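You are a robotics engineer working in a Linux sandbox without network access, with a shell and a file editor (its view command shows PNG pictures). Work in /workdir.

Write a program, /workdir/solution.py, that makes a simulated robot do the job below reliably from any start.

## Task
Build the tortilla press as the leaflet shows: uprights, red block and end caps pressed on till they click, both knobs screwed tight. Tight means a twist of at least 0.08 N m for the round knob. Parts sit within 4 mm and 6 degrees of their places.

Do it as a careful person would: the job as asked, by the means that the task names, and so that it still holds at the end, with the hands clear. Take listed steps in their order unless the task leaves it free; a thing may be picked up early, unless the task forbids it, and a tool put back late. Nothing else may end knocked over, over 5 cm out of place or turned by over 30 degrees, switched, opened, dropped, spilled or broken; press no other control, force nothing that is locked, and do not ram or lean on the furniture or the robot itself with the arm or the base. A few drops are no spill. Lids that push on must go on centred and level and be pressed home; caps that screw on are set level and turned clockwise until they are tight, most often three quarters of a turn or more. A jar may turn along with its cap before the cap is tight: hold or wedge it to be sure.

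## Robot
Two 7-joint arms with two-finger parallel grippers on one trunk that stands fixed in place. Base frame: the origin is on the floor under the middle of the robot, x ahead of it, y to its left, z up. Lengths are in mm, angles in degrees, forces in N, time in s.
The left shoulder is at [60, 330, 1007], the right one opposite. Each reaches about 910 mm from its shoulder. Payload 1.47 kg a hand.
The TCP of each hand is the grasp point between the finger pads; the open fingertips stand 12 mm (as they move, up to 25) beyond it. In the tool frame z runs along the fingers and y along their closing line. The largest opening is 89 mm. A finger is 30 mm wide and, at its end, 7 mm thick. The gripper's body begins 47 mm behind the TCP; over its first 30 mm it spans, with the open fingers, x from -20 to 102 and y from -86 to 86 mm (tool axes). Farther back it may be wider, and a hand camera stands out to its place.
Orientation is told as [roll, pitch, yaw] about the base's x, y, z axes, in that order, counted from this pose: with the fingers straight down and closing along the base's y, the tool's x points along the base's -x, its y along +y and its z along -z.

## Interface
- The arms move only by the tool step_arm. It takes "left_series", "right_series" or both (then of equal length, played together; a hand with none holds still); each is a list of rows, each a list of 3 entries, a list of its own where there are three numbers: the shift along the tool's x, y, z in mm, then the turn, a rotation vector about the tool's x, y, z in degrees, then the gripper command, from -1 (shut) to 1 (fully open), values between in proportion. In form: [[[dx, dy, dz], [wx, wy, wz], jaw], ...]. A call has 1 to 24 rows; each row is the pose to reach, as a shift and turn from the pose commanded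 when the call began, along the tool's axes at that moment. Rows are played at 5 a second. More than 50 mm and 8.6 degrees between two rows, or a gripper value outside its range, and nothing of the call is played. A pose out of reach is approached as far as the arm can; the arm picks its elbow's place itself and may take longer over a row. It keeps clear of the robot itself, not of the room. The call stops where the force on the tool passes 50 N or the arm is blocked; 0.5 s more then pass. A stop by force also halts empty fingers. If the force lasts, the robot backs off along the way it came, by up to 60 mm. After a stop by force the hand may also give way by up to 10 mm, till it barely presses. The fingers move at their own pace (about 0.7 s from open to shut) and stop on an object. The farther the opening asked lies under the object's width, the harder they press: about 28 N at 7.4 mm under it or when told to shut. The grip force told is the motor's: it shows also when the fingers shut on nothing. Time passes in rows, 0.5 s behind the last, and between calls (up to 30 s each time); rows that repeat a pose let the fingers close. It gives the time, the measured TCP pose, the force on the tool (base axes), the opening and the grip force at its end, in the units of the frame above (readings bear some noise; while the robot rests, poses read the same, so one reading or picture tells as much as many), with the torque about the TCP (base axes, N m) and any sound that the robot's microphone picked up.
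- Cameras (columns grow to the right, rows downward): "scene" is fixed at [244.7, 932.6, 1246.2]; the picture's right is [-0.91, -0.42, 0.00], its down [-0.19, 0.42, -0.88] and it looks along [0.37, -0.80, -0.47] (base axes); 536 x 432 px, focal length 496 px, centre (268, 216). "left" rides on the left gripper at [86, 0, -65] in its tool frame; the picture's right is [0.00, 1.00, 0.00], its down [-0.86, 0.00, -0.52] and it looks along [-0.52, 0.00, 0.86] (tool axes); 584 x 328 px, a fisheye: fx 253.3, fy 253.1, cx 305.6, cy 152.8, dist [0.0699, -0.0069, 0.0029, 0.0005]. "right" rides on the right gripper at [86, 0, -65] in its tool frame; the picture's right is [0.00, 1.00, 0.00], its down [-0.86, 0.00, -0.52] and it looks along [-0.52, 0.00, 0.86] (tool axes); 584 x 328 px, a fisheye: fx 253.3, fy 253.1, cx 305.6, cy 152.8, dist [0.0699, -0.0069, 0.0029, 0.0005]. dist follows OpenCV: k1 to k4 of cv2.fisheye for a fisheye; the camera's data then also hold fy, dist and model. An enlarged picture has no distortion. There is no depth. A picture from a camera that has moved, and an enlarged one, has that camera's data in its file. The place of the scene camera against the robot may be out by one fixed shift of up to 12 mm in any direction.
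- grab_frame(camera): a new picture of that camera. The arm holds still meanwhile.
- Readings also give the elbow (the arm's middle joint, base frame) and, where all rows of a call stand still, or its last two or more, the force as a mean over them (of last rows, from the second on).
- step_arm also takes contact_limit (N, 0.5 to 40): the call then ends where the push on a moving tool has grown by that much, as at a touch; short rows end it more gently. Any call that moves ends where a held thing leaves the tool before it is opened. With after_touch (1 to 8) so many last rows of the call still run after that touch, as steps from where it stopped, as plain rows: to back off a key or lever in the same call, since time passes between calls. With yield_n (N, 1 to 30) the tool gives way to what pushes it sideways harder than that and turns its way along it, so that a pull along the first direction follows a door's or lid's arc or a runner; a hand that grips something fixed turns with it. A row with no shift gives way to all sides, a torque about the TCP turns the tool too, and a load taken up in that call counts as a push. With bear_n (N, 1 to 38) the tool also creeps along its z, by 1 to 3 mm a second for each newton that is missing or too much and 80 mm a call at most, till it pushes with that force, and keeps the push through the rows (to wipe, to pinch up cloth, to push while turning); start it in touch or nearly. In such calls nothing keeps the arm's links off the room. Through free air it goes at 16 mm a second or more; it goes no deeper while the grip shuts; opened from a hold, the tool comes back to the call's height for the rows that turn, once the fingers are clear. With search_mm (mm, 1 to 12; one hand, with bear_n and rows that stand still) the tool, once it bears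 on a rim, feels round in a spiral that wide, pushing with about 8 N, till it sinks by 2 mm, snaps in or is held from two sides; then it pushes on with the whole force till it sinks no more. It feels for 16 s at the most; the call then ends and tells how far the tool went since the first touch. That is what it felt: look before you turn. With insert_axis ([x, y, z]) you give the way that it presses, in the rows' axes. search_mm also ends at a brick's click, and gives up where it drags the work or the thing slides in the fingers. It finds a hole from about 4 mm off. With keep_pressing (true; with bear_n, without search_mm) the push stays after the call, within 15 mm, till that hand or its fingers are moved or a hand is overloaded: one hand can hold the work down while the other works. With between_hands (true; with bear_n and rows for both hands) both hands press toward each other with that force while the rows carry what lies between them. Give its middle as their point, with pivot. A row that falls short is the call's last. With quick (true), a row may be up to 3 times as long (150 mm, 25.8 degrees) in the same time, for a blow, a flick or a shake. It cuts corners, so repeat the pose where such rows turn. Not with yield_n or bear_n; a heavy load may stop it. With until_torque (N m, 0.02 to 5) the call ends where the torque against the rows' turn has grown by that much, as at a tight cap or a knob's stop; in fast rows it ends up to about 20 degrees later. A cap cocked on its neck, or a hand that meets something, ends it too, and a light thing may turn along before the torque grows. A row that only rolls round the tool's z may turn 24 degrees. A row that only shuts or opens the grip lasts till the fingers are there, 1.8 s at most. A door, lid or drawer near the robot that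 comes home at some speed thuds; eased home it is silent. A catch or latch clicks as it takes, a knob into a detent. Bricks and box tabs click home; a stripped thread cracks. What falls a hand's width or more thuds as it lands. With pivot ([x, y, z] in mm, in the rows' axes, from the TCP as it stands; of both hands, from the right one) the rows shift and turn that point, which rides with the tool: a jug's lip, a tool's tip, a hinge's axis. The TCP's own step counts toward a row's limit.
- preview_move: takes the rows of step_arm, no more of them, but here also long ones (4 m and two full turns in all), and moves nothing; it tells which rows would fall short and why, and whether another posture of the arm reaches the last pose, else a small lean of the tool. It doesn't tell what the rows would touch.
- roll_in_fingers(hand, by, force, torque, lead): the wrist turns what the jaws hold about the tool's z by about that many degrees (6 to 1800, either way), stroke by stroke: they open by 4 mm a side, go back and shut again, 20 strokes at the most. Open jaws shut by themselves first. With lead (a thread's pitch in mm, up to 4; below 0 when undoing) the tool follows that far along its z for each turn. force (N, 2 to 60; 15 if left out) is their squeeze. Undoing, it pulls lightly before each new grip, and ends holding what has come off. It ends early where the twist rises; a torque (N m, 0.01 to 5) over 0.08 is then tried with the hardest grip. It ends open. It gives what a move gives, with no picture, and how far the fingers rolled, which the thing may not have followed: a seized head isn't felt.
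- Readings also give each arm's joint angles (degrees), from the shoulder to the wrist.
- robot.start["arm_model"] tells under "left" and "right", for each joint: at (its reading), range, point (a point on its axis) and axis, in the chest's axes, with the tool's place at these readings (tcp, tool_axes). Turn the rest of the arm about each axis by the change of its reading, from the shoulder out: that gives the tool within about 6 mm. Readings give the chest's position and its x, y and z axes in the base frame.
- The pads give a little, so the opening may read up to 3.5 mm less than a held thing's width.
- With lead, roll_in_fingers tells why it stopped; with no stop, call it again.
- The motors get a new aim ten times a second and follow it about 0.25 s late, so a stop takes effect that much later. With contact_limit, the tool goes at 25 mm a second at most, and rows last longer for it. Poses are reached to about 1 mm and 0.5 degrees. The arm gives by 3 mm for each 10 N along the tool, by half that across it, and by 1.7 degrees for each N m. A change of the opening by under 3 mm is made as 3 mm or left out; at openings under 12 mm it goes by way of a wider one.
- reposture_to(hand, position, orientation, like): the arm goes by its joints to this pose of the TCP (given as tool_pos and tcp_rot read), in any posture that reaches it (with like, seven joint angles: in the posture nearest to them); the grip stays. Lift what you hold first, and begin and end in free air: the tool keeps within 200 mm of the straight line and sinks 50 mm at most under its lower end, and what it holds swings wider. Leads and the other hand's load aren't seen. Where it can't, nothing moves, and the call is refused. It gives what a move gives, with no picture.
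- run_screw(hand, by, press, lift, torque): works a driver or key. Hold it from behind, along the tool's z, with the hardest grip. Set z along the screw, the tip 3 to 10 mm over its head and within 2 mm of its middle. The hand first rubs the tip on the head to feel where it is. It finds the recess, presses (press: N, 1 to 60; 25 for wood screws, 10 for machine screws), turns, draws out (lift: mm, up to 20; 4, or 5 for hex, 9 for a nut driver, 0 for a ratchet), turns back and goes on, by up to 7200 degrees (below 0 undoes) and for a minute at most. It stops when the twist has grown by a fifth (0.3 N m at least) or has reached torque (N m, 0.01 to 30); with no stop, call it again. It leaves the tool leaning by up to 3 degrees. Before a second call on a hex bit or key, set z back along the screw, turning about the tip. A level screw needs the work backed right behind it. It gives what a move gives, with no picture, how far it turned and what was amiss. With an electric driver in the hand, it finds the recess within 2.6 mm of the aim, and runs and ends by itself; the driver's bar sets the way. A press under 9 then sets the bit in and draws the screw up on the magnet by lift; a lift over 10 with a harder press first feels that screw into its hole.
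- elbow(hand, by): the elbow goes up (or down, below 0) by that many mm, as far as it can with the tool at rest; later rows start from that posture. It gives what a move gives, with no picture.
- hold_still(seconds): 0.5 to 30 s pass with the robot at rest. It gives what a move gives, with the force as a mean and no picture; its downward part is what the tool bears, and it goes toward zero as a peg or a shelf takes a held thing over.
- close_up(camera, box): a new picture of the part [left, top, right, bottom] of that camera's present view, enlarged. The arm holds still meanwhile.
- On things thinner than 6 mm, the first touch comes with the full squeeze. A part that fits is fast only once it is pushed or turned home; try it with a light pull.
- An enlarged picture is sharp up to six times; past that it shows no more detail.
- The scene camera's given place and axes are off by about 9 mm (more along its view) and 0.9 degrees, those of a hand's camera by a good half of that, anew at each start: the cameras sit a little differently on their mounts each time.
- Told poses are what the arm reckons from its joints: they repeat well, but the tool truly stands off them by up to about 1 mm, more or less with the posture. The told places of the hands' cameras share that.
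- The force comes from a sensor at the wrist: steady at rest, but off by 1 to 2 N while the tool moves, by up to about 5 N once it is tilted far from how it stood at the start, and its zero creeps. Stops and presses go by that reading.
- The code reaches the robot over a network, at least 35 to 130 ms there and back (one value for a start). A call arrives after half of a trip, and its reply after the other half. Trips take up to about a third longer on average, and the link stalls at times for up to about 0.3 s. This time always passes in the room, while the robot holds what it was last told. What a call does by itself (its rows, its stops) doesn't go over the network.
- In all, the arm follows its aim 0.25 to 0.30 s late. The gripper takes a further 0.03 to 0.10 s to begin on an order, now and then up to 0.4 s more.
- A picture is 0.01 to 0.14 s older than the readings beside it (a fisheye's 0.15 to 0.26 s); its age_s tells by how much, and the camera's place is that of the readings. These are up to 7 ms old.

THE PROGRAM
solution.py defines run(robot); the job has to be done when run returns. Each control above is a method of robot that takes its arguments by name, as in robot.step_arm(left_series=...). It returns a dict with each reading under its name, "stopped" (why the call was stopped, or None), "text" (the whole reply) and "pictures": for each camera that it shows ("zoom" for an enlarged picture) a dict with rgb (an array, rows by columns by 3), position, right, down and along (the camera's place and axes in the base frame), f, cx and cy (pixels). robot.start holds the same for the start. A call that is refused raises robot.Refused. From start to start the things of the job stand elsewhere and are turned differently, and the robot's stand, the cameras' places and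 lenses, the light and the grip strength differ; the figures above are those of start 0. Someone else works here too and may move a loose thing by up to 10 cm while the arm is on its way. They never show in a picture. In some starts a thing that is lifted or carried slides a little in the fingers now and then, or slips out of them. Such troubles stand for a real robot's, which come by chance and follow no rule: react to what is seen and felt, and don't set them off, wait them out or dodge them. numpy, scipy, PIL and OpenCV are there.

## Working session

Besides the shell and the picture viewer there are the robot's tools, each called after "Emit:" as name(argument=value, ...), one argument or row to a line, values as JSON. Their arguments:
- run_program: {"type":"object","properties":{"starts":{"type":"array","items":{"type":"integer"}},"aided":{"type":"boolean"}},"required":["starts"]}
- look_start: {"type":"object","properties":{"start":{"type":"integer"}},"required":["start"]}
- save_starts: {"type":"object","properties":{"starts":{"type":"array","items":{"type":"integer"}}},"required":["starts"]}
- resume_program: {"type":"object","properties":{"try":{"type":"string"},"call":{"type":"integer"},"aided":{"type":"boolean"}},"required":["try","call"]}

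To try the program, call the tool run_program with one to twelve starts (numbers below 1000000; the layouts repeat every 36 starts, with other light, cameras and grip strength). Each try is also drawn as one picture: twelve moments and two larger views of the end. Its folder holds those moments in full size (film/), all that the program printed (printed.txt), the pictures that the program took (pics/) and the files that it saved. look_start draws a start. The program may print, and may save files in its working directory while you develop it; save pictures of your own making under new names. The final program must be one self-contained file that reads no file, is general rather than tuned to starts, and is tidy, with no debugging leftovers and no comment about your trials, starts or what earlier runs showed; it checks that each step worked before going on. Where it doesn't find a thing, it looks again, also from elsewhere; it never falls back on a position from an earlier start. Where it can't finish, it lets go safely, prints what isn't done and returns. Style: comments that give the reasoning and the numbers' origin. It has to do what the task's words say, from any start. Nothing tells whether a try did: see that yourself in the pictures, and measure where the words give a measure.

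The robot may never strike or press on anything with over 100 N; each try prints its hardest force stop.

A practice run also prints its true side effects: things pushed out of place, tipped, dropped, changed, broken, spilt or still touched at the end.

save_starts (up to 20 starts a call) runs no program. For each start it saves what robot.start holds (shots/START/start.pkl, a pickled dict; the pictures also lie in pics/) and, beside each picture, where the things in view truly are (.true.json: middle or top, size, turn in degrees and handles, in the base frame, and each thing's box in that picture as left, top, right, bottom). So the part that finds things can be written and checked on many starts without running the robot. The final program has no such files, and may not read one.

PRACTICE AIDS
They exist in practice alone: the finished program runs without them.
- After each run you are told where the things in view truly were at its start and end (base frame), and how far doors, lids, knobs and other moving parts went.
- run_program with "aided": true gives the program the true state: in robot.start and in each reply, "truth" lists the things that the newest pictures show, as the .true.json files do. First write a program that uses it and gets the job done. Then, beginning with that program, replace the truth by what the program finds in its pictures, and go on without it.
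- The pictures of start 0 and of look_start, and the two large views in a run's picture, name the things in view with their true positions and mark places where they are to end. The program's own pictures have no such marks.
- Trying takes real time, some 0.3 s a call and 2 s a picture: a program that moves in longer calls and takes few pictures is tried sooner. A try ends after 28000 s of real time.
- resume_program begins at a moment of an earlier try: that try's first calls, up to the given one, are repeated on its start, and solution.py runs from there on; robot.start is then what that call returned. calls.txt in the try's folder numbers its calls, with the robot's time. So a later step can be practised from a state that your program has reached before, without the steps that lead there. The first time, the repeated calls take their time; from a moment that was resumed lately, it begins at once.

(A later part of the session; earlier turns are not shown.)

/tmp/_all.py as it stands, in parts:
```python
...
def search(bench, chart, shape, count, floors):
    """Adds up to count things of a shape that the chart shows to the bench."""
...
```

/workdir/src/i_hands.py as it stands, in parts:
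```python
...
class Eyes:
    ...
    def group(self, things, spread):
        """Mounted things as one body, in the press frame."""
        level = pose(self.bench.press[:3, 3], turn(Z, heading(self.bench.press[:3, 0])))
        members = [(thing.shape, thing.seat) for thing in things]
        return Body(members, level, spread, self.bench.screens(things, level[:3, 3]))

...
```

```bash
cd /workdir; sed -n 1,235p src/h_find.py
```

```text
# ----------------------------------------------------------------------------
# Finding things
# ----------------------------------------------------------------------------
CELL = 2.5          # mm; a template is forgiven about one cell
DIRECTIONS = 12     # of edges
SURE, LIKELY = 0.7, 0.5     # from near by, right poses are judged 0.75 to 0.95, wrong ones mostly under 0.65


class Chart:
    """What some pictures show of an area, as maps from above: edges by direction, and colours.
    There is a layer of maps for each height; on the right one all pictures agree."""

    def __init__(self, views, low, high, level):
        self.views, self.low, self.level, self.layers = views, vec(*low[:2]), level, {}
        self.size = tuple(np.ceil((vec(*high[:2]) - self.low) / CELL).astype(int))
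        self.stacks = [self.flatten(view) for view in views]

    def flatten(self, view):
        """A picture's maps on the chart's own level; the last map tells where the picture shows anything."""
        fine = (2 * self.size[0], 2 * self.size[1])
        corners = np.float32([(0, 0), (100, 0), (100, 100), (0, 100)]) + np.float32(fine) / 2
        places = np.c_[self.low + (corners - 0.5) * CELL / 2, np.full(4, self.level)]
        q = apply(inv(view.camera), places)
        H = cv2.getPerspectiveTransform(corners, np.float32(q[:, :2] / q[:, 2:] * view.focal + view.centre))

        def warp(image):
            return cv2.warpPerspective(image, H, fine, flags=cv2.INTER_LINEAR | cv2.WARP_INVERSE_MAP)

        shown = np.zeros(view.rgb.shape[:2], np.float32)
        shown[2:-2, 2:-2] = 1
        for corners in apply(view.tool, view.hands[0][0].corners).reshape(-1, 8, 3)[:-1]:
            cv2.fillConvexPoly(shown, cv2.convexHull(np.int32(view.project(corners))), 0)
        shown = cv2.erode(warp(shown), np.ones((7, 7), np.uint8))
        image = cv2.GaussianBlur(warp(view.blurred(1)), (0, 0), 0.7)
        slopes = [cv2.Sobel(image, -1, *order) / (8 * image + 160) for order in ((1, 0), (0, 1))]
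        maps = []

        def add(fine_map):
            maps.append(np.uint8(255 * cv2.resize(fine_map * shown, self.size, interpolation=cv2.INTER_AREA) + 0.5))

        for a in np.radians(np.arange(DIRECTIONS) * 180 / DIRECTIONS):
            across = contrast(np.cos(a) * slopes[1] - np.sin(a) * slopes[0])
            along = contrast(np.cos(a) * slopes[0] + np.sin(a) * slopes[1])
            edge = np.maximum(across - 2 * along, 0)
            edge = edge ** 2 / (edge ** 2 + 0.035 ** 2)
            add(cv2.GaussianBlur(cv2.dilate(edge, np.ones((3, 3), np.uint8)), (0, 0), 1))
        for k, name in enumerate(COLOURS):
            colour = warp(np.float32(view.colours[..., k]) / 255)
            add(cv2.dilate(colour, np.ones((3, 3), np.uint8)) if name in ("steel", "hole") else colour)
        add(1)
        return np.dstack(maps)

    def layer(self, z):
        """Seen from one eye, each other level is the chart's own, scaled about the point under the eye."""
        z = 4 * round(z / 4)
        if z not in self.layers:
            total = np.zeros(self.stacks[0].shape, np.uint16)
            for view, stack in zip(self.views, self.stacks):
                eye = view.camera[:3, 3]
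                scale = (eye[2] - self.level) / max(eye[2] - z, 30)
                M = np.c_[scale * np.eye(2), (1 - scale) * ((eye[:2] - self.low) / CELL - 0.5)]
                total += cv2.warpAffine(stack, M, self.size, flags=cv2.INTER_LINEAR | cv2.WARP_INVERSE_MAP)
            # What no picture shows counts as a little evidence, so that a half hidden thing is still tried.
            maps = np.float32(total[..., :-1] + 8) / np.float32(total[..., -1:] + 26)
            self.layers[z] = np.ascontiguousarray(255 * maps.transpose(2, 0, 1), np.uint8)
        return self.layers[z]

    def match(self, members, T):
        """For each cell, how well a group of shapes, posed as T but shifted there, agrees with the maps."""
        body, eye = Body(members, T, np.ones(6)), vec(0, 0, 1e5)
        points, along, weight = body.edges(eye)[:3]
        along = along @ T[:3, :3].T
        channels = np.round(heading(along.T) * DIRECTIONS / 180).astype(int) % DIRECTIONS
        every = len(points) // 70 + 1
        marks = [(points[::every], channels[::every], 0.6 * weight[::every] / weight[::every].sum())]
        spots = body.spots(eye)[::len(members) // 3 + 1]
        marks += [(spots[:, :3], DIRECTIONS + spots[:, 3].astype(int), 0.4 * spots[:, 4] / spots[:, 4].sum())]
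        total = np.zeros(self.size[::-1], np.uint16)
        width, height = self.size
        for points, channels, weights in marks:
            points = apply(T, points)
            cells = np.round(points[:, :2] / CELL).astype(int)
            for (i, j), z, channel, w in zip(cells, points[:, 2], channels, weights):
                if abs(i) < width and abs(j) < height:
                    part = self.layer(z)[channel, max(j, 0):height + min(j, 0), max(i, 0):width + min(i, 0)]
                    weight = np.uint16(round(200 * w))
                    total[max(-j, 0):height - max(j, 0), max(-i, 0):width - max(i, 0)] += part * weight
        return total / np.float32(200 * 255)

    def guesses(self, shape, up, floors, count, yaws=(0, 360), members=None):
        """The best few poses of a shape with a given side up, on any of the floors; alone, or with other members."""
        span = 360 / len(shape.twins) if abs(up[2]) > 0.99 else 360
        step = min(15, np.degrees(1.8 * CELL / shape.radius))
        poses = [resting(shape, up, yaw, vec(0, 0, floor)) for floor in floors
                 for yaw in np.arange(yaws[0], min(yaws[1], yaws[0] + span), step)]
        best, which = np.zeros(self.size[::-1], np.float32), np.zeros(self.size[::-1], int)
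        for k, T in enumerate(poses):
            score = self.match(members or alone(shape), T)
            which[score > best] = k
            best = np.maximum(best, score)
        found = []
        for _ in range(count):
            j, i = np.unravel_index(best.argmax(), best.shape)
            found.append((best[j, i], shifted(poses[which[j, i]], np.r_[self.low + CELL * vec(i + 0.5, j + 0.5), 0])))
            cv2.circle(best, (int(i), int(j)), int(np.clip(0.5 * shape.radius, 10, 30) / CELL), 0, -1)
        return found


def colour_share(shape, T, views, screens):
    """How well the pictures show the shape's colours on it, and its own colour nowhere just outside it; 0 to 1."""
    on, off = [], []
    for view in views:
        eye = apply(inv(T), view.camera[:3, 3])

        def seen(points, colours, weights):
            shown = view.shows(apply(T, points), 2, screens)
            u, v = np.round(view.project(apply(T, points[shown]))).astype(int).T
            return np.c_[view.colours[v, u, colours[shown].astype(int)] / 255, weights[shown]]

        spots = shape.seen_spots(eye)
        on.append(seen(spots[:, :3], spots[:, 3], spots[:, 4]))
        points, along = shape.edges(eye)[:2]
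        across = 3 * unit(np.cross(along, eye - points))
        beside = np.r_[points + across, points - across]
        beside = beside[~shape.hides(2 * beside - eye, eye, 2)]
        off.append(seen(beside, np.full(len(beside), COLOURS.index(shape.colour)), np.ones(len(beside))))
    on, off = (rows[:, 0] @ rows[:, 1] / max(rows[:, 1].sum(), 1) for rows in map(np.concatenate, (on, off)))
    return on - off * (shape.colour in ("brown", "red", "black", "yellow"))


def judge(bench, thing, T, views, spread=(5, 5, 4, 8, 8, 6), spans=(6, 3, 1.5)):
    """Fits the thing from the guess T. Returns how good the result is, up to 1, and the pose."""
    shape, screens = thing.shape, bench.screens([thing], apply(T, thing.shape.middle))
    if shape is LEAFLET:    # its edges tell little about its height and slope
        spread = (8, 8, 0.5, 0.2, 0.2, 4)
    edges, T = fit(alone(shape), T, views, spread, spans, screens)
    quality = 0.7 * edges + 0.3 * colour_share(shape, T, views, screens)
    if shape.holds and not engaged(shape, inv(bench.press) @ T):
        # It can neither float nor lie inside something else. The boards' frames are hollow, so they may be entered.
        outline = apply(T, np.r_[shape.corners, shape.samples[::2, :3], shape.core])
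        sunk = -bench.room(outline, [thing] + bench.every(*FLAT_THINGS)).min()
        quality -= 0.06 * (max(sunk - 2.5, 0) + max(bench.room(outline, [thing]).min() - 4, 0))
        # A part that no picture shows whole is easily made up of other things' edges, or of the leaflet's print.
        leaflets = [(LEAFLET, leaflet.T) for leaflet in bench.every(LEAFLET)]
        quality -= 0.3 * (1 - np.any([view.shows(outline, 3, leaflets) for view in views], 0).mean())
    return quality, T


def engaged(shape, T, seats=None):
    """Whether a part at T in the press frame is at one of its seats, or well on its way into it."""
    low, high = (-shape.corners[:, 2].max() + 3, 3) if shape in (LONG_PIN, SHORT_PIN) else (-3, ENTRY[shape] - 2)
    twist = 50 if shape in (LONG_PIN, SHORT_PIN, CAP) else 15
    return any(np.linalg.norm(local[:2, 3]) < 4 + 0.05 * shape.radius and low < local[2, 3] < high
               and angle(local[:3, 2], Z) < 10 and min(gap(local, twin)[1] for twin in shape.twins) < twist
               for local in (inv(seat) @ T for seat in seats or SEATS[shape]))


def variants(shape, T):
    """Poses that look much like T from above: propped up on an edge or a frame, or slid along its length."""
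    middle = apply(T, shape.middle)
    long = T[:3, np.argmax(np.ptp(shape.corners, axis=0))]
    long = unit(long * (1, 1, 0)) if abs(long[2]) < 0.7 else T[:3, 0]
    turns = [turn(long, roll) for roll in (-28, -14, 14, 28)] + [turn(np.cross(Z, long), pitch) for pitch in (-8, 8)]
    if shape.radius > 100:
        turns = [turn(long, roll) for roll in (-18, -6, 6, 18)] + [turn(np.cross(Z, long), pitch) for pitch in (-4, 4)]
    return [pose(middle, R) @ pose(-middle) @ T for R in turns] + [shifted(T, by * long) for by in (-10, 10)]


def settle(bench, thing, T, views):
    """Judges a guess and its variants, and returns the best."""
    middle = apply(T, thing.shape.middle)
    views = sorted((view for view in views if view.shows(apply(T, thing.shape.samples[:, :3])).mean() > 0.15),
                   key=lambda view: np.linalg.norm(view.camera[:3, 3] - middle) / view.focal ** 0.3)[:4]
    if not views:
        return 0.0, T
    best = judge(bench, thing, T, views)
    if thing.shape.holds and best[0] > 0.35:
        for _ in range(2):
            middle = apply(best[1], thing.shape.middle)
            flipped = pose(middle, turn(Z, 180)) @ pose(-middle) @ best[1]
            tries = [flipped] + variants(thing.shape, best[1])
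            better = best_of(judge(bench, thing, guess, views) for guess in tries)
            if better[0] < best[0] + 0.01:
                break
            best = better
    return best


def distinct(T, others):
    """Whether a part at T would be none of the other parts of its shape."""
    return all(other.shape.distance(apply(inv(other.T) @ T, other.shape.core)).min() > 1 for other in others)


def candidates(bench, chart, thing, count, floors, yaws=(0, 360)):
    """Judged poses for a thing in the chart, the best first; enough of them to hold count things."""
    shape = thing.shape
    known = [other for other in bench.every(shape) if other is not thing and (other.sure or other.seat is not None)]
    guesses = [guess for up in [*shape.rests, *shape.perches]
               for guess in chart.guesses(shape, up, floors, count + 2, yaws)]
    guesses.sort(key=lambda guess: -guess[0])
    results = [settle(bench, thing, T, chart.views) for score, T in guesses[:4 * count + 4]
               if score > 0.65 * guesses[0][0]]
    log("search", shape.name, [(round(float(g[0]), 2), round(float(r[0]), 2)) for g, r in zip(guesses, results)])  # DEBUG
    return sorted(((quality, T) for quality, T in results if distinct(T, known)), key=lambda result: -result[0])


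def search(bench, chart, shape, count, floors):
    """Adds up to count things of a shape that the chart shows to the bench."""
    found = []
    for quality, T in candidates(bench, chart, Thing(shape, None), count, floors):
        phantom = any(kind is shape and np.linalg.norm(apply(T, shape.middle) - place) < 15
                      for kind, place in bench.phantoms)
        if quality > LIKELY and len(found) < count and distinct(T, found) and not phantom:
            found.append(Thing(shape, T))
            found[-1].quality = quality  # DEBUG
    bench.things += found


def find_furniture(bench, chart):
    """Adds the leaflet and the two boards to the bench. All three face the robot."""
    def options(shape):
        results = candidates(bench, chart, Thing(shape, None), 1, [bench.table], (-30, 30))
        return [(quality, [Thing(shape, T)]) for quality, T in results if quality > 0.35] + [(0, [])]

    # The boards differ only in their fittings, so they are told apart as a pair.
    pairs = [(q + r, a + b) for (q, a), (r, b) in itertools.product(options(PLATE_BOARD), options(LEVER_BOARD))
             if not (a and b and gap(a[0].T, b[0].T)[0] < 230)]
    bench.things += best_of(pairs)[1] + options(LEAFLET)[0][1]


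def find_clutter(bench, chart):
    """Marks the gloves and cloths that lie about, by their strong colours."""
    maps = chart.layer(bench.table + 40)
```

```bash
cd /workdir; sed -n 1,110p src/f_bench.py; grep -n "SEATS = " -A22 src/c_parts.py; grep -n "^ENTRY\|^HINGES" -A3 src/c_parts.py
```

```text
# ----------------------------------------------------------------------------
# The bench: what lies where, and how much room it leaves
# ----------------------------------------------------------------------------
FAR = 60.0      # room beyond this many mm is of no interest
FLAT_THINGS = (PLATE_BOARD, LEVER_BOARD, CLUTTER)


class Thing:
    def __init__(self, shape, T):
        self.shape, self.T = shape, T
        self.seat = None    # its pose in the press frame, once it is mounted
        self.sure = False   # whether it has been seen from near by to lie so

    @property
    def middle(self):
        return apply(self.T, self.shape.middle)


class Bench:
    def __init__(self):
        self.things, self.table = [], 0.0
        self.phantoms = []      # shapes and places that a near look did not bear out

    def every(self, *shapes):
        return [thing for thing in self.things if thing.shape in shapes]

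    def loose(self, shape):
        return [thing for thing in self.every(shape) if thing.seat is None]

    @property
    def mounted(self):
        return [thing for thing in self.things if thing.seat is not None]

    @property
    def frame(self):
        """The base and the uprights in it: they stand rigidly together, while the other parts have play."""
        return [thing for thing in self.mounted if thing.shape in (BASE, CHEEK, POST)]

    @property
    def press(self):
        """The press frame."""
        return self.every(BASE)[0].T

    @press.setter
    def press(self, T):
        for thing in self.mounted:
            thing.T = T @ thing.seat

    def screens(self, skip, near):
        """The things that may hide something near a point from a camera above."""
        return [(thing.shape, thing.T) for thing in self.things if thing not in skip and thing.shape not in FLAT_THINGS
                and np.linalg.norm(thing.middle - near) < thing.shape.radius + 190]

    def room(self, points, skip=(), table=True):
        """How far each point is from the nearest thing."""
        flat = points.reshape(-1, 3)
        room = flat[:, 2] - self.table if table else np.full(len(flat), 2 * FAR)
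        for thing in self.things:
            if thing not in skip:
                corners = apply(thing.T, thing.shape.corners)
                near = np.flatnonzero(((flat > corners.min(0) - 2 * FAR) & (flat < corners.max(0) + 2 * FAR)).all(1))
                room[near] = np.minimum(room[near], thing.shape.distance(apply(inv(thing.T), flat[near])))
        return room.reshape(points.shape[:-1])

    def hand_room(self, arm, tools, opening, skip=()):
        """The least room round the hand and its wrist, for a stack of tool poses. The other hand counts if at work."""
        centres, radii = arm.balls(tools, opening)
        room = self.room(centres, skip)
        if arm.other.busy:
            room = np.minimum(room, arm.other.distance(centres))
        return np.minimum((room - radii).min(1), FAR)

    def path_room(self, arm, poses):
        """The least room round the hand and what it holds, along a path that is to be played now."""
        centres, radii = arm.swept(poses)
        return (np.minimum(self.room(centres, [arm.held]), arm.other.distance(centres)) - radii).min()

    def dismiss(self, thing):
        """Forgets a thing that must have been a misreading, and keeps it from being found again at once."""
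        self.things.remove(thing)
        self.phantoms.append((thing.shape, thing.middle))


def landing(bench, A, B):
    """From A to B; among the things, the last 50 mm at 50 mm a second. A stop by force comes 0.27 s after 50 N,
    and at that speed the push has not grown to 100 N by then."""
    if B[2, 3] > bench.table + 200:
        return line_poses(A, B, 45)
    near = nudged(B, difference(A, B) * 50 / max(gap(A, B)[0], 50))
    return line_poses(A, near, 45)[int(gap(A, near)[0] < 1):] + line_poses(near, B, 10)


def ways(bench, arm, T):
    """Free paths to T: near by, straight there; else up, across and down, as low as leaves 25 mm of room,
    with the hand twisting the short way round or the long one."""
    start = arm.pose
    distance, turning = gap(T, start)
    straight = line_poses(start, T, 15, 5)
    ends = min(bench.path_room(arm, [start]), bench.path_room(arm, [T]))
    if distance < 160 and turning < 30 and bench.path_room(arm, straight) > min(ends - 1, 20):
        yield landing(bench, start, T)
    (twist, swing), (last_twist, last_swing) = twist_and_swing(start[:3, :3]), twist_and_swing(T[:3, :3])
    short = wrap(last_twist - twist)
    # A far move stays 130 mm up, over things that may have been moved or missed.
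    lowest = max(start[2, 3], T[2, 3], bench.table + 130 * (distance > 200))
    for by in sorted((short, short - 360 * np.sign(short)), key=lambda by: (abs(arm.roll - by) > 190, abs(by))):
        count = int(max(distance / 40, np.hypot(by, np.linalg.norm(last_swing - swing)) / 7.5) + 1)
        level = [pose(start[:3, 3] + s * (T - start)[:3, 3],
172:SEATS = {CHEEK: [pose((-HINGE_X, y, 34 - MORTISE_DEPTH)) for y in (CHEEK_Y, -CHEEK_Y)],
173-         POST: [pose((HINGE_X, y, 56 - MORTISE_DEPTH)) for y in (POST_Y, -POST_Y)],
174-         PLATE: [pose()],
175-         LONG_PIN: [pose((-HINGE_X, -CHEEK_Y - 9, PLATE_HINGE_Z), ALONG_PIN)],
176-         BLOCK: [pose((-15, 0, 38))],
177-         LEVER: [pose((HINGE_X - 112.5, 0, LEVER_HINGE_Z))],
178-         SHORT_PIN: [pose((HINGE_X, -POST_Y - 9, LEVER_HINGE_Z), ALONG_PIN)],
179-         CAP: [pose((HINGE_X, POST_Y + 9, LEVER_HINGE_Z), ALONG_PIN),
180-               pose((-HINGE_X, CHEEK_Y + 9, PLATE_HINGE_Z), ALONG_PIN)],
181-         KNOB: [pose((45, -53, 14)), pose((HINGE_X - 112.5 - 110.3, 0, LEVER_HINGE_Z + 13))]}
182-HINGES = {PLATE: vec(-HINGE_X, 0, PLATE_HINGE_Z), LEVER: vec(112.5, 0, 0)}     # in their own frames
183-# How far from its seat each part begins to enter; the pins do so by their length.
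184-ENTRY = {CHEEK: MORTISE_DEPTH, POST: MORTISE_DEPTH, PLATE: 32, LEVER: 32, BLOCK: 13, CAP: 12, KNOB: 11}
185-
186-
187-# ----------------------------------------------------------------------------
188-# The hand, in the tool frame, measured on pictures from the other hand
189-# ----------------------------------------------------------------------------
190-CAMERA_MOUNT = pose((86, 0, -65), np.array([Y, unit(vec(-0.855, 0, -0.519)), unit(vec(-0.519, 0, 0.855))]).T)
191-FULL_OPENING = 88.8
192-
193-
194-def tip_reach(opening):
182:HINGES = {PLATE: vec(-HINGE_X, 0, PLATE_HINGE_Z), LEVER: vec(112.5, 0, 0)}     # in their own frames
183-# How far from its seat each part begins to enter; the pins do so by their length.
184:ENTRY = {CHEEK: MORTISE_DEPTH, POST: MORTISE_DEPTH, PLATE: 32, LEVER: 32, BLOCK: 13, CAP: 12, KNOB: 11}
185-
186-
187-# ----------------------------------------------------------------------------
```

```bash
cd /workdir; for d in runs/03[5-9]_* runs/04[0-2]_*; do if [ -f $d/calls_log.txt ]; then grep -H "roll_in_fingers" $d/calls_log.txt | grep "stopped" | grep -v "the twist at the wrist rose" | cut -c1-520; fi; done; echo; python3 - <<'E'
import glob,re,numpy as np
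for f in sorted(glob.glob('/workdir/runs/0[34]*_start*/calls_log.txt')):
    rows=[l for l in open(f) if 'roll_in_fingers' in l and ' F=' in l]
    if not rows: continue
    F=np.array([eval(re.search(r' F=(\[[^\]]*\])',l).group(1)) for l in rows]); g=np.array([float(re.search(r' g=([\d.]+)',l).group(1)) for l in rows])
    d=np.linalg.norm(np.diff(F[:,:2],axis=0),axis=1)
    print(f.split('/')[3],len(rows),'max dF %.1f'%d.max() if len(d) else '', 'n>1.5:',(d>1.5).sum(),'max g',g.max())
E
```

```text
runs/035_start5/calls_log.txt:#1098 t=1651.1 roll_in_fingers {'hand': 'left', 'by': 42, 'torque': 0.15, 'lead': 1} l p=[522.1, -69.1, 842.0] r=[-0.1, 0.4, 175.2] F=[-0.7, 3.0, -2.5] M=[-0.05, -0.05, 0.01] o=28.5 g=27.2 q=[35, 34, 7, 91, -5, 55, 39] || stops so far: 1, the hardest at 50 N | stopped: the force on the tool passed its limit at 50 N (the readings are from after the stop); the commanded pose is now the measured one | fingers rolled: 8.0 | strokes: 1
runs/038_start2/calls_log.txt:#1151 t=1834.0 roll_in_fingers {'hand': 'left', 'by': 48, 'torque': 0.15, 'lead': 1} l p=[488.6, -58.4, 838.7] r=[0.2, -0.1, 177.3] F=[-2.4, -0.1, 0.5] M=[-0.06, -0.17, -0.01] o=28.5 g=27.4 q=[36, 29, 8, 100, -4, 51, 42] || stops so far: 1, the hardest at 50 N | stopped: the force on the tool passed its limit at 50 N (the readings are from after the stop); the commanded pose is now the measured one | fingers rolled: 0.0 | strokes: 0

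031_start0 71 max dF 0.8 n>1.5: 0 max g 0.2
031_start10 57 max dF 1.1 n>1.5: 0 max g 0.2
031_start14 65 max dF 2.0 n>1.5: 1 max g 0.2
031_start15 62 max dF 0.8 n>1.5: 0 max g 0.2
031_start4 56 max dF 0.4 n>1.5: 0 max g 0.2
031_start9 62 max dF 0.6 n>1.5: 0 max g 0.2
035_start1 62 max dF 0.6 n>1.5: 0 max g 0.2
035_start18 75 max dF 0.6 n>1.5: 0 max g 0.2
035_start2 56 max dF 0.5 n>1.5: 0 max g 0.2
035_start23 65 max dF 0.9 n>1.5: 0 max g 0.2
035_start3 62 max dF 1.2 n>1.5: 0 max g 0.2
035_start5 69 max dF 2.4 n>1.5: 2 max g 27.2
035_start6 71 max dF 1.8 n>1.5: 2 max g 0.3
035_start7 55 max dF 0.8 n>1.5: 0 max g 0.2
036_start12 62 max dF 0.4 n>1.5: 0 max g 0.2
036_start16 62 max dF 0.9 n>1.5: 0 max g 0.2
036_start17 71 max dF 0.7 n>1.5: 0 max g 0.2
036_start19 57 max dF 0.6 n>1.5: 0 max g 0.2
036_start20 67 max dF 0.6 n>1.5: 0 max g 0.2
036_start22 71 max dF 0.9 n>1.5: 0 max g 0.2
036_start45 64 max dF 0.6 n>1.5: 0 max g 0.3
036_start51 64 max dF 0.4 n>1.5: 0 max g 0.2
038_start18 69 max dF 0.6 n>1.5: 0 max g 0.3
038_start19 65 max dF 0.5 n>1.5: 0 max g 0.3
038_start2 65 max dF 1.3 n>1.5: 0 max g 27.4
038_start20 60 max dF 0.5 n>1.5: 0 max g 0.2
038_start36 60 max dF 0.5 n>1.5: 0 max g 0.2
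038_start40 58 max dF 0.8 n>1.5: 0 max g 0.2
038_start6 65 max dF 1.3 n>1.5: 0 max g 0.2
038_start7 67 max dF 0.5 n>1.5: 0 max g 0.2
041_start37 55 max dF 0.9 n>1.5: 0 max g 0.1
041_start42 54 max dF 1.4 n>1.5: 0 max g 0.2
041_start54 52 max dF 0.4 n>1.5: 0 max g 0.2
041_start58 39 max dF 0.7 n>1.5: 0 max g 0.2
041_start70 57 max dF 1.7 n>1.5: 2 max g 0.2
042_start106 56 max dF 1.2 n>1.5: 0 max g 0.2
042_start60 55 max dF 1.2 n>1.5: 0 max g 0.3
042_start61 63 max dF 1.1 n>1.5: 0 max g 0.2
042_start62 62 max dF 0.4 n>1.5: 0 max g 0.2
042_start73 49 max dF 0.5 n>1.5: 0 max g 0.2
042_start78 54 max dF 1.6 n>1.5: 1 max g 0.2
042_start90 110 max dF 1.0 n>1.5: 0 max g 0.2
042_start94 23 max dF 2.8 n>1.5: 1 max g 1.2
```

```bash
cd /workdir; grep -B5 -A3 "^#1098 " runs/035_start5/calls_log.txt | cut -c1-330; echo; grep -B5 -A3 "^#1151 " runs/038_start2/calls_log.txt | cut -c1-330; echo; grep -h "50 N\|5[0-9] N" runs/036_start20/calls_log.txt | head -2 | cut -c1-400
```

```text
#1093 t=1631.5 step_arm {'left_series': 6, 'contact_limit': 8} l p=[520.8, -70.1, 843.5] r=[0.0, 0.0, -173.9] F=[-0.3, 0.7, 1.0] M=[-0.12, -0.05, -0.01] o=38.9 g=0.2 q=[37, 34, 5, 90, -4, 56, 49]
#1094 t=1637.7 roll_in_fingers {'hand': 'left', 'by': 42, 'torque': 0.15, 'lead': 1} l p=[520.6, -70.2, 843.3] r=[-0.1, 0.0, 144.0] F=[-0.3, 0.6, 1.2] M=[-0.1, -0.05, 0.0] o=42.2 g=0.0 q=[31, 35, 13, 90, -9, 56, 10] || fingers rolled: 42.0 | strokes: 1
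#1095 t=1639.5 step_arm {'left_series': 6, 'contact_limit': 8} l p=[520.9, -69.8, 842.9] r=[0.0, -0.2, -173.9] F=[-0.3, 1.1, 1.4] M=[-0.17, -0.05, -0.01] o=38.9 g=0.0 q=[37, 34, 5, 90, -3, 56, 49]
#1096 t=1645.7 roll_in_fingers {'hand': 'left', 'by': 42, 'torque': 0.15, 'lead': 1} l p=[520.8, -69.9, 842.8] r=[-0.1, -0.1, 144.1] F=[-0.3, 0.6, 1.2] M=[-0.1, -0.04, -0.01] o=42.2 g=0.0 q=[31, 35, 13, 90, -9, 56, 10] || fingers rolled: 42.0 | strokes: 1
#1097 t=1647.5 step_arm {'left_series': 6, 'contact_limit': 8} l p=[520.8, -71.0, 843.5] r=[0.1, -0.2, -173.9] F=[-0.4, 1.2, 1.0] M=[-0.19, -0.07, 0.0] o=39.2 g=0.1 q=[37, 34, 5, 90, -3, 56, 49]
#1098 t=1651.1 roll_in_fingers {'hand': 'left', 'by': 42, 'torque': 0.15, 'lead': 1} l p=[522.1, -69.1, 842.0] r=[-0.1, 0.4, 175.2] F=[-0.7, 3.0, -2.5] M=[-0.05, -0.05, 0.01] o=28.5 g=27.2 q=[35, 34, 7, 91, -5, 55, 39] || stops so far: 1, the hardest at 50 N | stopped: the force on the tool passed its limit at 50 N (the readings
#1099 t=1652.5 step_arm {'left_series': 2, 'contact_limit': 8} l p=[521.6, -71.7, 845.9] r=[0.1, -0.1, -174.2] F=[-0.3, 0.9, 1.5] M=[-0.14, -0.05, -0.01] o=39.2 g=0.1 q=[37, 34, 5, 90, -3, 56, 49] || stops so far: 1, the hardest at 50 N
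#1100 t=1658.3 roll_in_fingers {'hand': 'left', 'by': 42, 'torque': 0.15, 'lead': 1} l p=[522.2, -67.5, 846.5] r=[0.0, 0.2, 143.8] F=[0.0, 0.9, 1.5] M=[-0.15, 0.0, 0.0] o=41.1 g=0.0 q=[30, 34, 13, 90, -9, 56, 10] || stops so far: 1, the hardest at 50 N | fingers rolled: 42.0 | strokes: 1
#1101 t=1660.1 step_arm {'left_series': 6, 'contact_limit': 8} l p=[520.4, -69.7, 842.7] r=[0.1, 0.1, -174.0] F=[-0.4, 0.6, 1.2] M=[-0.1, -0.07, -0.01] o=38.1 g=0.1 q=[37, 34, 5, 91, -4, 55, 49] || stops so far: 1, the hardest at 50 N

#1146 t=1815.0 step_arm {'left_series': 6, 'contact_limit': 8} l p=[489.5, -57.6, 839.3] r=[-0.1, 0.1, 177.1] F=[-2.0, 0.7, 0.4] M=[-0.11, -0.28, -0.02] o=39.2 g=0.1 q=[36, 29, 7, 100, -5, 52, 42]
#1147 t=1821.1 roll_in_fingers {'hand': 'left', 'by': 48, 'torque': 0.15, 'lead': 1} l p=[489.9, -57.2, 839.0] r=[-0.2, -0.1, 128.7] F=[-1.8, 0.6, 0.4] M=[-0.1, -0.25, -0.02] o=42.0 g=0.0 q=[28, 30, 16, 100, -10, 52, -3] || fingers rolled: 48.0 | strokes: 1
#1148 t=1823.1 step_arm {'left_series': 7, 'contact_limit': 8} l p=[489.5, -58.6, 839.8] r=[0.0, -0.3, 177.2] F=[-1.7, 0.4, 0.5] M=[-0.08, -0.25, -0.02] o=39.2 g=0.1 q=[36, 29, 8, 100, -4, 52, 42]
#1149 t=1829.2 roll_in_fingers {'hand': 'left', 'by': 48, 'torque': 0.15, 'lead': 1} l p=[490.3, -57.5, 839.5] r=[0.0, -0.1, 129.0] F=[-1.9, 0.7, 0.4] M=[-0.1, -0.27, -0.02] o=42.0 g=0.1 q=[28, 30, 16, 100, -10, 52, -2] || fingers rolled: 48.0 | strokes: 1
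#1150 t=1831.2 step_arm {'left_series': 7, 'contact_limit': 8} l p=[489.3, -57.9, 839.0] r=[0.3, 0.0, 177.2] F=[-1.7, 0.3, 0.6] M=[-0.05, -0.21, -0.02] o=38.8 g=0.0 q=[35, 29, 8, 100, -4, 51, 42]
#1151 t=1834.0 roll_in_fingers {'hand': 'left', 'by': 48, 'torque': 0.15, 'lead': 1} l p=[488.6, -58.4, 838.7] r=[0.2, -0.1, 177.3] F=[-2.4, -0.1, 0.5] M=[-0.06, -0.17, -0.01] o=28.5 g=27.4 q=[36, 29, 8, 100, -4, 51, 42] || stops so far: 1, the hardest at 50 N | stopped: the force on the tool passed its limit at 50 N (the readin
#1152 t=1835.3 step_arm {'left_series': 1, 'contact_limit': 8} l p=[490.4, -57.3, 840.2] r=[0.2, -0.1, 177.3] F=[-1.6, 0.7, 0.4] M=[-0.12, -0.23, -0.02] o=39.2 g=0.1 q=[35, 29, 8, 100, -4, 52, 42] || stops so far: 1, the hardest at 50 N
#1153 t=1841.4 roll_in_fingers {'hand': 'left', 'by': 48, 'torque': 0.15, 'lead': 1} l p=[489.1, -60.5, 840.4] r=[0.2, -0.1, 128.8] F=[-1.4, 0.7, 0.6] M=[-0.11, -0.21, -0.01] o=41.5 g=0.0 q=[28, 30, 16, 99, -10, 52, -2] || stops so far: 1, the hardest at 50 N | fingers rolled: 48.0 | strokes: 1
#1154 t=1843.4 step_arm {'left_series': 7, 'contact_limit': 8} l p=[490.1, -57.8, 839.2] r=[-0.2, 0.3, 177.4] F=[-1.6, 0.7, 0.3] M=[-0.12, -0.22, -0.01] o=38.8 g=0.1 q=[36, 29, 7, 100, -5, 52, 43] || stops so far: 1, the hardest at 50 N

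#481 t=784.2 reposture_to {'hand': 'left', 'position': [516.91, 82.7, 979.88], 'orientation': [0.09, -0.05, 96.22], 'like': [28.25, 15.44, 0.17, 113.37, -0.04, 51.31, -55.34]} l p=[489.2, 88.4, 835.3] r=[21.1, -36.0, -22.5] F=[-4.0, 0.1, 2.8] M=[-0.07, -0.39, -0.08] o=0.0 g=23.0 q=[122, 62, -75, 138, 78, 19, 157] || stops so far: 1, the hardest at 50 N | stopped (left hand): the force on the tool 
#486 t=785.9 step_arm {'left_series': 1} l p=[488.9, 88.7, 871.0] r=[20.9, -35.9, -22.4] F=[-2.9, -0.1, 0.1] M=[-0.05, -0.36, -0.07] o=0.0 g=22.2 q=[126, 62, -82, 139, 71, 23, 160] || stops so far: 1, the hardest at 50 N
```

```bash
cd /workdir; grep -n "measure\|stud off\|TROUBLE\|nudge\|CHECK\|checkpoint" runs/042_start106/log.txt | tail -62 | cut -c1-150 | head -48; ls runs/042_start106 | grep "ov_1[0-9][0-9][0-9]_measure" | tr '\n' ' '
```

```text
447:== checkpoint 1158 the short pin t = 1894.50 MB 371 cpu 541 01:20
452:== checkpoint 1170 taken cap t = 1908.40 MB 371 cpu 543 01:20
462:== checkpoint 1196 backed t = 1947.20 MB 371 cpu 548 01:21
482:== checkpoint 1217 the short pins cap t = 1971.00 MB 371 cpu 548 01:22
488:== checkpoint 1238 taken cap t = 2003.70 MB 371 cpu 549 01:22
498:== checkpoint 1263 backed t = 2043.10 MB 371 cpu 554 01:24
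522:== checkpoint 1288 the long pins cap t = 2071.70 MB 371 cpu 554 01:25
526:  measure plate 0.79 [-0.1 0.4 1.9][0.1 -0.2 0] 0.74
527:  measure lever 0.79 [-0.1 0.7 0.4][-1.2 0.2 0.3] 0.74
533:== checkpoint 1326 taken knob t = 2125.80 MB 371 cpu 563 01:26
543:TROUBLE the plate's knob the knob does not go onto its stud
547:  measure plate 0.78 [0 0.4 1.9][0.1 -0.1 0.1] 0.71
548:  measure lever 0.82 [-0.1 0.6 0.3][-1.8 0.2 0.3] 0.71
549:== checkpoint 1364 taken knob t = 2176.10 MB 371 cpu 568 01:27
564:CHECK True [-0.4 -1.3 7.1][0.8 0.1 0.3] 29.60
565:== checkpoint 1394 knob set t = 2238.00 MB 371 cpu 575 01:29
610:== checkpoint 1490 the plates knob t = 2619.90 MB 371 cpu 576 01:39
613:  measure plate 0.76 [0.3 -2.5 2.1][0.1 -0.1 -1.1] 0.70
614:  measure lever 0.80 [0.7 -1.8 0.5][-2.3 0.1 0.8] 0.70
619:== checkpoint 1518 taken knob t = 2661.30 MB 371 cpu 582 01:40
629:TROUBLE the lever's knob the knob does not go onto its stud
633:  measure plate 0.76 [0.4 -2.5 2.5][0.2 -0.2 -1.2] 0.71
634:  measure lever 0.81 [0.9 -1.6 0.9][-2.4 0.2 0.7] 0.71
635:== checkpoint 1557 taken knob t = 2712.70 MB 371 cpu 587 01:41
659:TROUBLE the lever's knob the press is not where it was
663:  measure plate 0.75 [0.3 -2.6 2.5][0.1 -0.2 -1.1] 0.70
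664:  measure lever 0.78 [-0.3 -7 0.6][-2.6 0 3.7] 0.70
665:== checkpoint 1617 taken knob t = 2802.80 MB 371 cpu 596 01:44
681:CHECK True [2.2 0 8.3][-1.8 -0.2 150.7] 29.20
682:== checkpoint 1651 knob set t = 2852.20 MB 371 cpu 606 01:46
698:   nudge [-0.6 0 0.2 0 0.2 -0.2] [-1.2 0.6 -0.3]
699:   nudge [0.3 -0.2 0.3 -0.1 -0.4 0] [-1.1 0.9 -0.5]
700:   nudge [0.7 -0.2 0 0.2 -0.1 0] [0 0.7 1.2]
701:   nudge [-0.5 0.9 -0.1 -0.2 -0.1 0.2] [0.6 0.7 0.2]
703:== checkpoint 1692 the levers knob t = 3062.40 MB 371 cpu 606 01:52
706:  measure plate 0.74 [0.4 -2.5 2.2][0.1 -0.2 -1.2] 0.70
707:  measure lever 0.33 [0 -1.5 1.4][-2.7 0.9 2.3] 0.70
708:TROUBLE setting plate and lever straight the lever is not where it was put
711:  measure plate 0.74 [0.3 -2.4 2.3][0.2 -0.1 -1.2] 0.70
712:  measure lever 0.33 [-0.8 -1.6 1.9][-2.6 1 2.3] 0.70
713:TROUBLE setting plate and lever straight the lever is not where it was put
716:  measure plate 0.73 [0.4 -2.4 2.3][0.1 0 -1.2] 0.69
717:  measure lever 0.33 [-0.3 -1.3 1.5][-2.6 0.9 2.3] 0.69
718:TROUBLE setting plate and lever straight the lever is not where it was put
721:  measure plate 0.73 [0.4 -2.4 2.4][0.1 0 -1.2] 0.69
722:  measure lever 0.33 [-0.5 -1.3 0.4][-2.5 0.3 2.3] 0.69
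723:TROUBLE setting plate and lever straight the lever is not where it was put
726:  measure plate 0.73 [0.3 -2.4 2.4][0.1 -0.1 -1.2] 0.71
ov_1042_measure.jpg ov_1095_measure.jpg ov_1104_measure.jpg ov_1127_measure.jpg ov_1225_measure.jpg ov_1298_measure.jpg ov_1308_measure.jpg ov_1355_measure.jpg ov_1364_measure.jpg ov_1496_measure.jpg ov_1505_measure.jpg ov_1548_measure.jpg ov_1557_measure.jpg ov_1608_measure.jpg ov_1617_measure.jpg ov_1706_measure.jpg ov_1711_measure.jpg ov_1720_measure.jpg ov_1725_measure.jpg ov_1734_measure.jpg ov_1739_measure.jpg ov_1748_measure.jpg ov_1753_measure.jpg ov_1762_measure.jpg ov_1767_measure.jpg ov_1776_measure.jpg ov_1781_measure.jpg ov_1790_measure.jpg ov_1795_measure.jpg ov_1804_measure.jpg ov_1809_measure.jpg ov_1818_measure.jpg 
```

```bash
cd /workdir; cat dev/lib.py; sed -n 120,200p dev/debug.py; sed -n 95,233p src/d_vision.py
```

```text
import sys, glob, pickle, time, os
os.environ.setdefault("OPENBLAS_NUM_THREADS", "1")
sys.path.insert(0, '/workdir/dev')
from truth import truth
_text = "".join(open(f).read() for f in sorted(glob.glob('/workdir/src/*.py'))) + open('/workdir/dev/debug.py').read()
open('/tmp/_all.py', 'w').write(_text)
exec(compile(_text, '/tmp/_all.py', 'exec'))
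SURVEYS = {int(f.split('start')[1].split('/')[0]): f for f in sorted(glob.glob('/workdir/runs/*/survey.pkl'))}
def log(*a): print(" ".join(map(fmt, a)))
def offline(cp):
    """link and bench from a checkpoint file, with both hands far away"""
    import json
    global RESUME
    class F: pass
    r = F(); r.start = pickle.load(open('/workdir/shots/0/start.pkl', 'rb'))
    for s, y in (("left", 470), ("right", -470)): r.start[s + "_tool_pos"] = [300, y * 2, 1030]
    RESUME = (json.load(open(cp)), dict(lens={k: r.start['pictures']['left'][k] for k in ("f", "fy", "cx", "cy", "dist")}, arm_model=r.start['arm_model']))
    return start_up(r)
def run_views(folder, calls=None):
    """{call: View} for the close-ups of a run, with the mounts of its last checkpoint"""
    import json
    cp = json.load(open(sorted(glob.glob(folder + '/cp_*.json'))[-1])); out = {}
    rows = [l.split() for l in open(folder + '/views.txt')]; files = sorted(glob.glob(folder + '/pics/*zoom*.png'))
    class A: pass
    for (call, side, opening), f in zip(rows, files):
        if calls is not None and int(call) not in calls: continue
        j = json.load(open(f[:-4] + '.json')); a = A(); st = cp['arms'][side == 'right']
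        j = j.get('camera', j) if isinstance(j.get('camera'), dict) else j
        told = pose(j['position'], Rotation.from_matrix(np.array([j['right'], j['down'], j['along']]).T).as_matrix())
        a.side, a.mount_error, a.pose, a.opening, a.held, a.white = side, np.array(st[0]), told @ inv(CAMERA_MOUNT), float(opening), None, np.float32(st[5])
        a.other = A(); a.other.opening, a.other.pose = 88, pose((0, 0, 3000))
        out[int(call)] = View(dict(j, rgb=cv2.imread(f)[..., ::-1].copy()), a)
    return out
def resumed(builder, steps):
    if RESUME is None: return builder, steps
    link, bench = start_up(builder.link.robot)
    builder = Builder(link, bench); builder.centre = bench.press[:3, 3]
    steps = list(builder.steps())
    return builder, steps[len(bench.mounted) + (len(bench.mounted) > 1 or abs(wrap(heading(bench.press[:3, 0]) + 90)) < 9):]
def prepare_start(robot):
    if RESUME is not None:
        extra = RESUME[1]
        robot.start.setdefault("pictures", {})
        for side in ("left", "right"): robot.start["pictures"][side] = dict(extra["lens"], rgb=np.zeros((328, 584, 3)))
        robot.start["arm_model"] = extra["arm_model"]
_run = run
def run(robot):
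    prepare_start(robot)
    try: _run(robot)
    except Enough: log("enough troubles")
def inject(self, tool):
    """aiming errors: 2.5 to 4 mm in the first two attempts"""
    r = (2.5, 2.5 + CALLS[0] % 4 / 2, 0, 0, 0, 0, 0, 0, 0)[self.failures]
    log("INJECT", r)
    return shifted(tool, r * turn(Z, 77 * CALLS[0]) @ X)
FORCED = []
def force_end_grip(self, plan, shape, things, goal):
    lying = [t for t in things if abs(t.T[2, 2]) < 0.5]
    if shape is not KNOB or FORCED or not lying: return plan
    FORCED.append(1)
    g = grasps_of(KNOB); keep = g.costs; g.costs = np.where(g.widths == 32, keep, 1e3)
    forced = plan_move(self.bench, self.arms, lying[:1], goal); g.costs = keep
    log("FORCED", forced and forced.width)
    return forced if forced and forced.width == 32 else plan
        self.score = 0.0    # the share of its visible edges that were found, 0 to 1

    def edges(self, eye):
        """What an eye sees of its edges, in its own frame: points, directions, weights, kinds and second normals."""
        placed, columns = [(shape, self.T @ place) for shape, place in self.members], []
        for k, (shape, place) in enumerate(self.members):
            points, along, weight, kind, inward = shape.edges(apply(inv(placed[k][1]), eye))
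            seen = in_sight(apply(placed[k][1], points), eye, self.screens + placed[:k] + placed[k + 1:])
            R = place[:3, :3].T
            columns.append([c[seen] for c in (apply(place, points), along @ R, weight, kind, inward @ R)])
        return [np.concatenate(c) for c in zip(*columns)]

    def spots(self, eye):
        """What an eye sees of its coloured spots, in its own frame: points, colours and weights."""
        placed, rows = [(shape, self.T @ place) for shape, place in self.members], []
        for k, (shape, place) in enumerate(self.members):
            spots = shape.seen_spots(apply(inv(placed[k][1]), eye))
            spots = spots[in_sight(apply(placed[k][1], spots[:, :3]), eye, placed[:k] + placed[k + 1:])]
            rows.append(np.c_[apply(place, spots[:, :3]), spots[:, 3:5]])
        return np.concatenate(rows)

    def doubt(self, eye, hand, origin, radius):
        """The covariance of its pose at the origin that a picture of the edges round there would leave.
        Faults of the shapes do not average out, so a picture is taken as 12 readings of 0.3 mm."""
        points, along, weight = self.edges(eye)[:3]
        points, along = apply(self.T, points), along @ self.T[:3, :3].T
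        weight = weight * (np.linalg.norm(np.cross(points - origin, unit(eye - origin)), axis=1) < radius)
        weight *= in_sight(points, eye, [hand], 1.5)
        across = unit(np.cross(along, eye - points))
        J = np.c_[across, np.radians(np.cross(points - origin, across))]
        return np.linalg.inv(J.T @ (J * weight[:, None]) * 12 / max(weight.sum(), 40) / 0.3 ** 2 + np.eye(6) / 100)


class Crossings:
    """What a picture shows across each visible edge sample of a body, within span mm."""

    def __init__(self, view, body, span):
        self.view, self.body, T = view, body, body.T
        columns = body.edges(view.camera[:3, 3])
        seen = view.shows(apply(T, columns[0]), 4)
        self.points, along, self.weight, kind, inward = (c[seen] for c in columns)
        if not len(self.points):
            return
        self.scale = view.focal / max(np.median(apply(inv(view.camera) @ T, self.points)[:, 2]), 60)
        step = max(1.0, span * self.scale / 9)
        count = min(9, np.ceil(span * self.scale) + 2)
        self.steps = step * np.arange(-count, count + 1)
        self.uv = view.project(apply(T, self.points))
        tangent = unit(view.project(apply(T, self.points + along)) - self.uv)
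        self.normal = np.c_[-tangent[:, 1], tangent[:, 0]]
        image = view.blurred(max(0.8, 0.6 * step))
        across = np.r_[self.steps[0] - step, self.steps, self.steps[-1] + step]
        line = self.uv[:, None] + across[None, :, None] * self.normal[:, None]
        colours = np.mean([sample(image, line + k * tangent[:, None]) for k in (-3, -1.5, 0, 1.5, 3)], 0)
        slope = (colours[:, 2:] - colours[:, :-2]) / (colours[:, 2:] + colours[:, :-2] + 40)
        strength = contrast(slope)
        # A shiny rod has bright streaks of its own, so only its change from grey to wood counts.
        strength[kind == METAL] = 1.5 * np.abs(slope[..., 0] - slope[..., 2])[kind == METAL]
        darker = np.sign(((view.project(apply(T, self.points + unit(inward))) - self.uv) * self.normal).sum(1))
        strength[(kind == HOLE)[:, None] & (slope.mean(-1) * darker[:, None] > 0)] *= 0.2
        before, after = np.roll(strength, 1, 1), np.roll(strength, -1, 1)
        is_peak = (strength >= before) & (strength > after)
        is_peak[:, [0, -1]] = False
        bend = np.minimum(before + after - 2 * strength, -1e-9)
        self.peaks = self.steps + step * np.clip(0.5 * (before - after) / bend, -1, 1)
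        # Grain and noise give about 0.01, the faintest true edges 0.02, dark parts 0.1 and more.
        share = strength / strength.max(1, keepdims=True).clip(1e-6)
        self.merit = is_peak * strength ** 2 / (strength ** 2 + 0.025 ** 2) * (0.6 + 0.4 * share)

    def match(self, spread):
        """For each sample, the way in mm to the best edge within about spread mm, and that edge's merit."""
        now = ((self.view.project(apply(self.body.T, self.points)) - self.uv) * self.normal).sum(1)
        ways = (self.peaks - now[:, None]) / self.scale
        merit = self.merit * np.exp(-0.5 * (ways / max(spread, 1 / self.scale)) ** 2)
        rows, best = np.arange(len(now)), merit.argmax(1)
        return ways[rows, best], merit[rows, best]

    def slopes(self):
        """How each sample moves across its edge with a nudge of the body, and with one of the camera."""
        camera, T = self.view.camera, self.body.T
        world = apply(T, self.points)
        q = apply(inv(camera), world)
        g = np.c_[self.normal, -(self.normal * q[:, :2]).sum(1) / q[:, 2]] * self.view.focal / self.scale / q[:, 2:]
        outer = g @ camera[:3, :3].T
        return np.c_[outer, np.radians(np.cross(world - T[:3, 3], outer))], -np.c_[g, np.radians(np.cross(q, g))]


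def fit_all(bodies, views, spans, shaky=()):
    """Moves the bodies till their edges lie on those in the views, looking within ever smaller spans.
    shaky: pairs of some views and a spread by which their camera may be off its told pose, the same in all of them;
    it is moved too. Returns those moves, in the cameras' axes."""
    priors = [body.prior for body in bodies] + [np.diag(1 / np.square(spread)) for _, spread in shaky]
    moves = [np.eye(4) for _ in shaky]
    for span in spans:
        sets = [Crossings(view, body, span) for body in bodies for view in body.views or views]
        sets = [c for c in sets if len(c.points) > 5]
        for share in (0.6, 0.45, 0.3, 0.3):
            H = block_diag(*priors)
            b = -H @ np.ravel([difference(body.T, body.start) for body in bodies]
                              + [difference(T, np.eye(4)) for T in moves])
            for c in sets:
                way, merit = c.match(share * span)
                # Errors of neighbouring samples go together: a picture is worth about 40 readings of 0.25 mm.
                w = c.weight * merit / (1 + (way / (0.3 * span)) ** 2) * min(1, 40 / c.weight.sum()) / 0.25 ** 2
                by_body, by_camera = c.slopes()
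                J = np.hstack([by_body * (c.body is body) for body in bodies]
                              + [by_camera * (c.view in group) for group, _ in shaky])
                H, b = H + J.T @ (J * w[:, None]), b + J.T @ (w * way)
            steps = np.linalg.solve(H, b).reshape(-1, 6)
            for body, step in zip(bodies, steps):
                body.T = nudged(body.T, step)
            for k, step in enumerate(steps[len(bodies):]):
                moves[k] = moves[k] @ nudged(np.eye(4), step)
                for view in shaky[k][0]:
                    view.camera = view.camera @ nudged(np.eye(4), step)
    for body in bodies:
        own = [c for c in sets if c.body is body]
        body.score = sum(c.weight @ c.match(0.5 * spans[-1])[1] for c in own) / max(sum(c.weight.sum() for c in own), 1)
    return moves


def each_shaky(views, mm=1.0):
    """An arm stands about 1 mm and 0.2 degrees off its told pose, differently in each posture."""
    return [([view], (mm, mm, mm, 0.2, 0.2, 0.2)) for view in views]


def fit(members, T, views, spread, spans=(6, 3, 1.5), screens=()):
    """Fits one body. Returns its score and its pose."""
    body = Body(members, T, spread, screens)
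    fit_all([body], views, spans)
    return body.score, body.T


def best_of(results):
    return max(results, key=lambda result: result[0])


def alone(shape):
    return [(shape, np.eye(4))]
```

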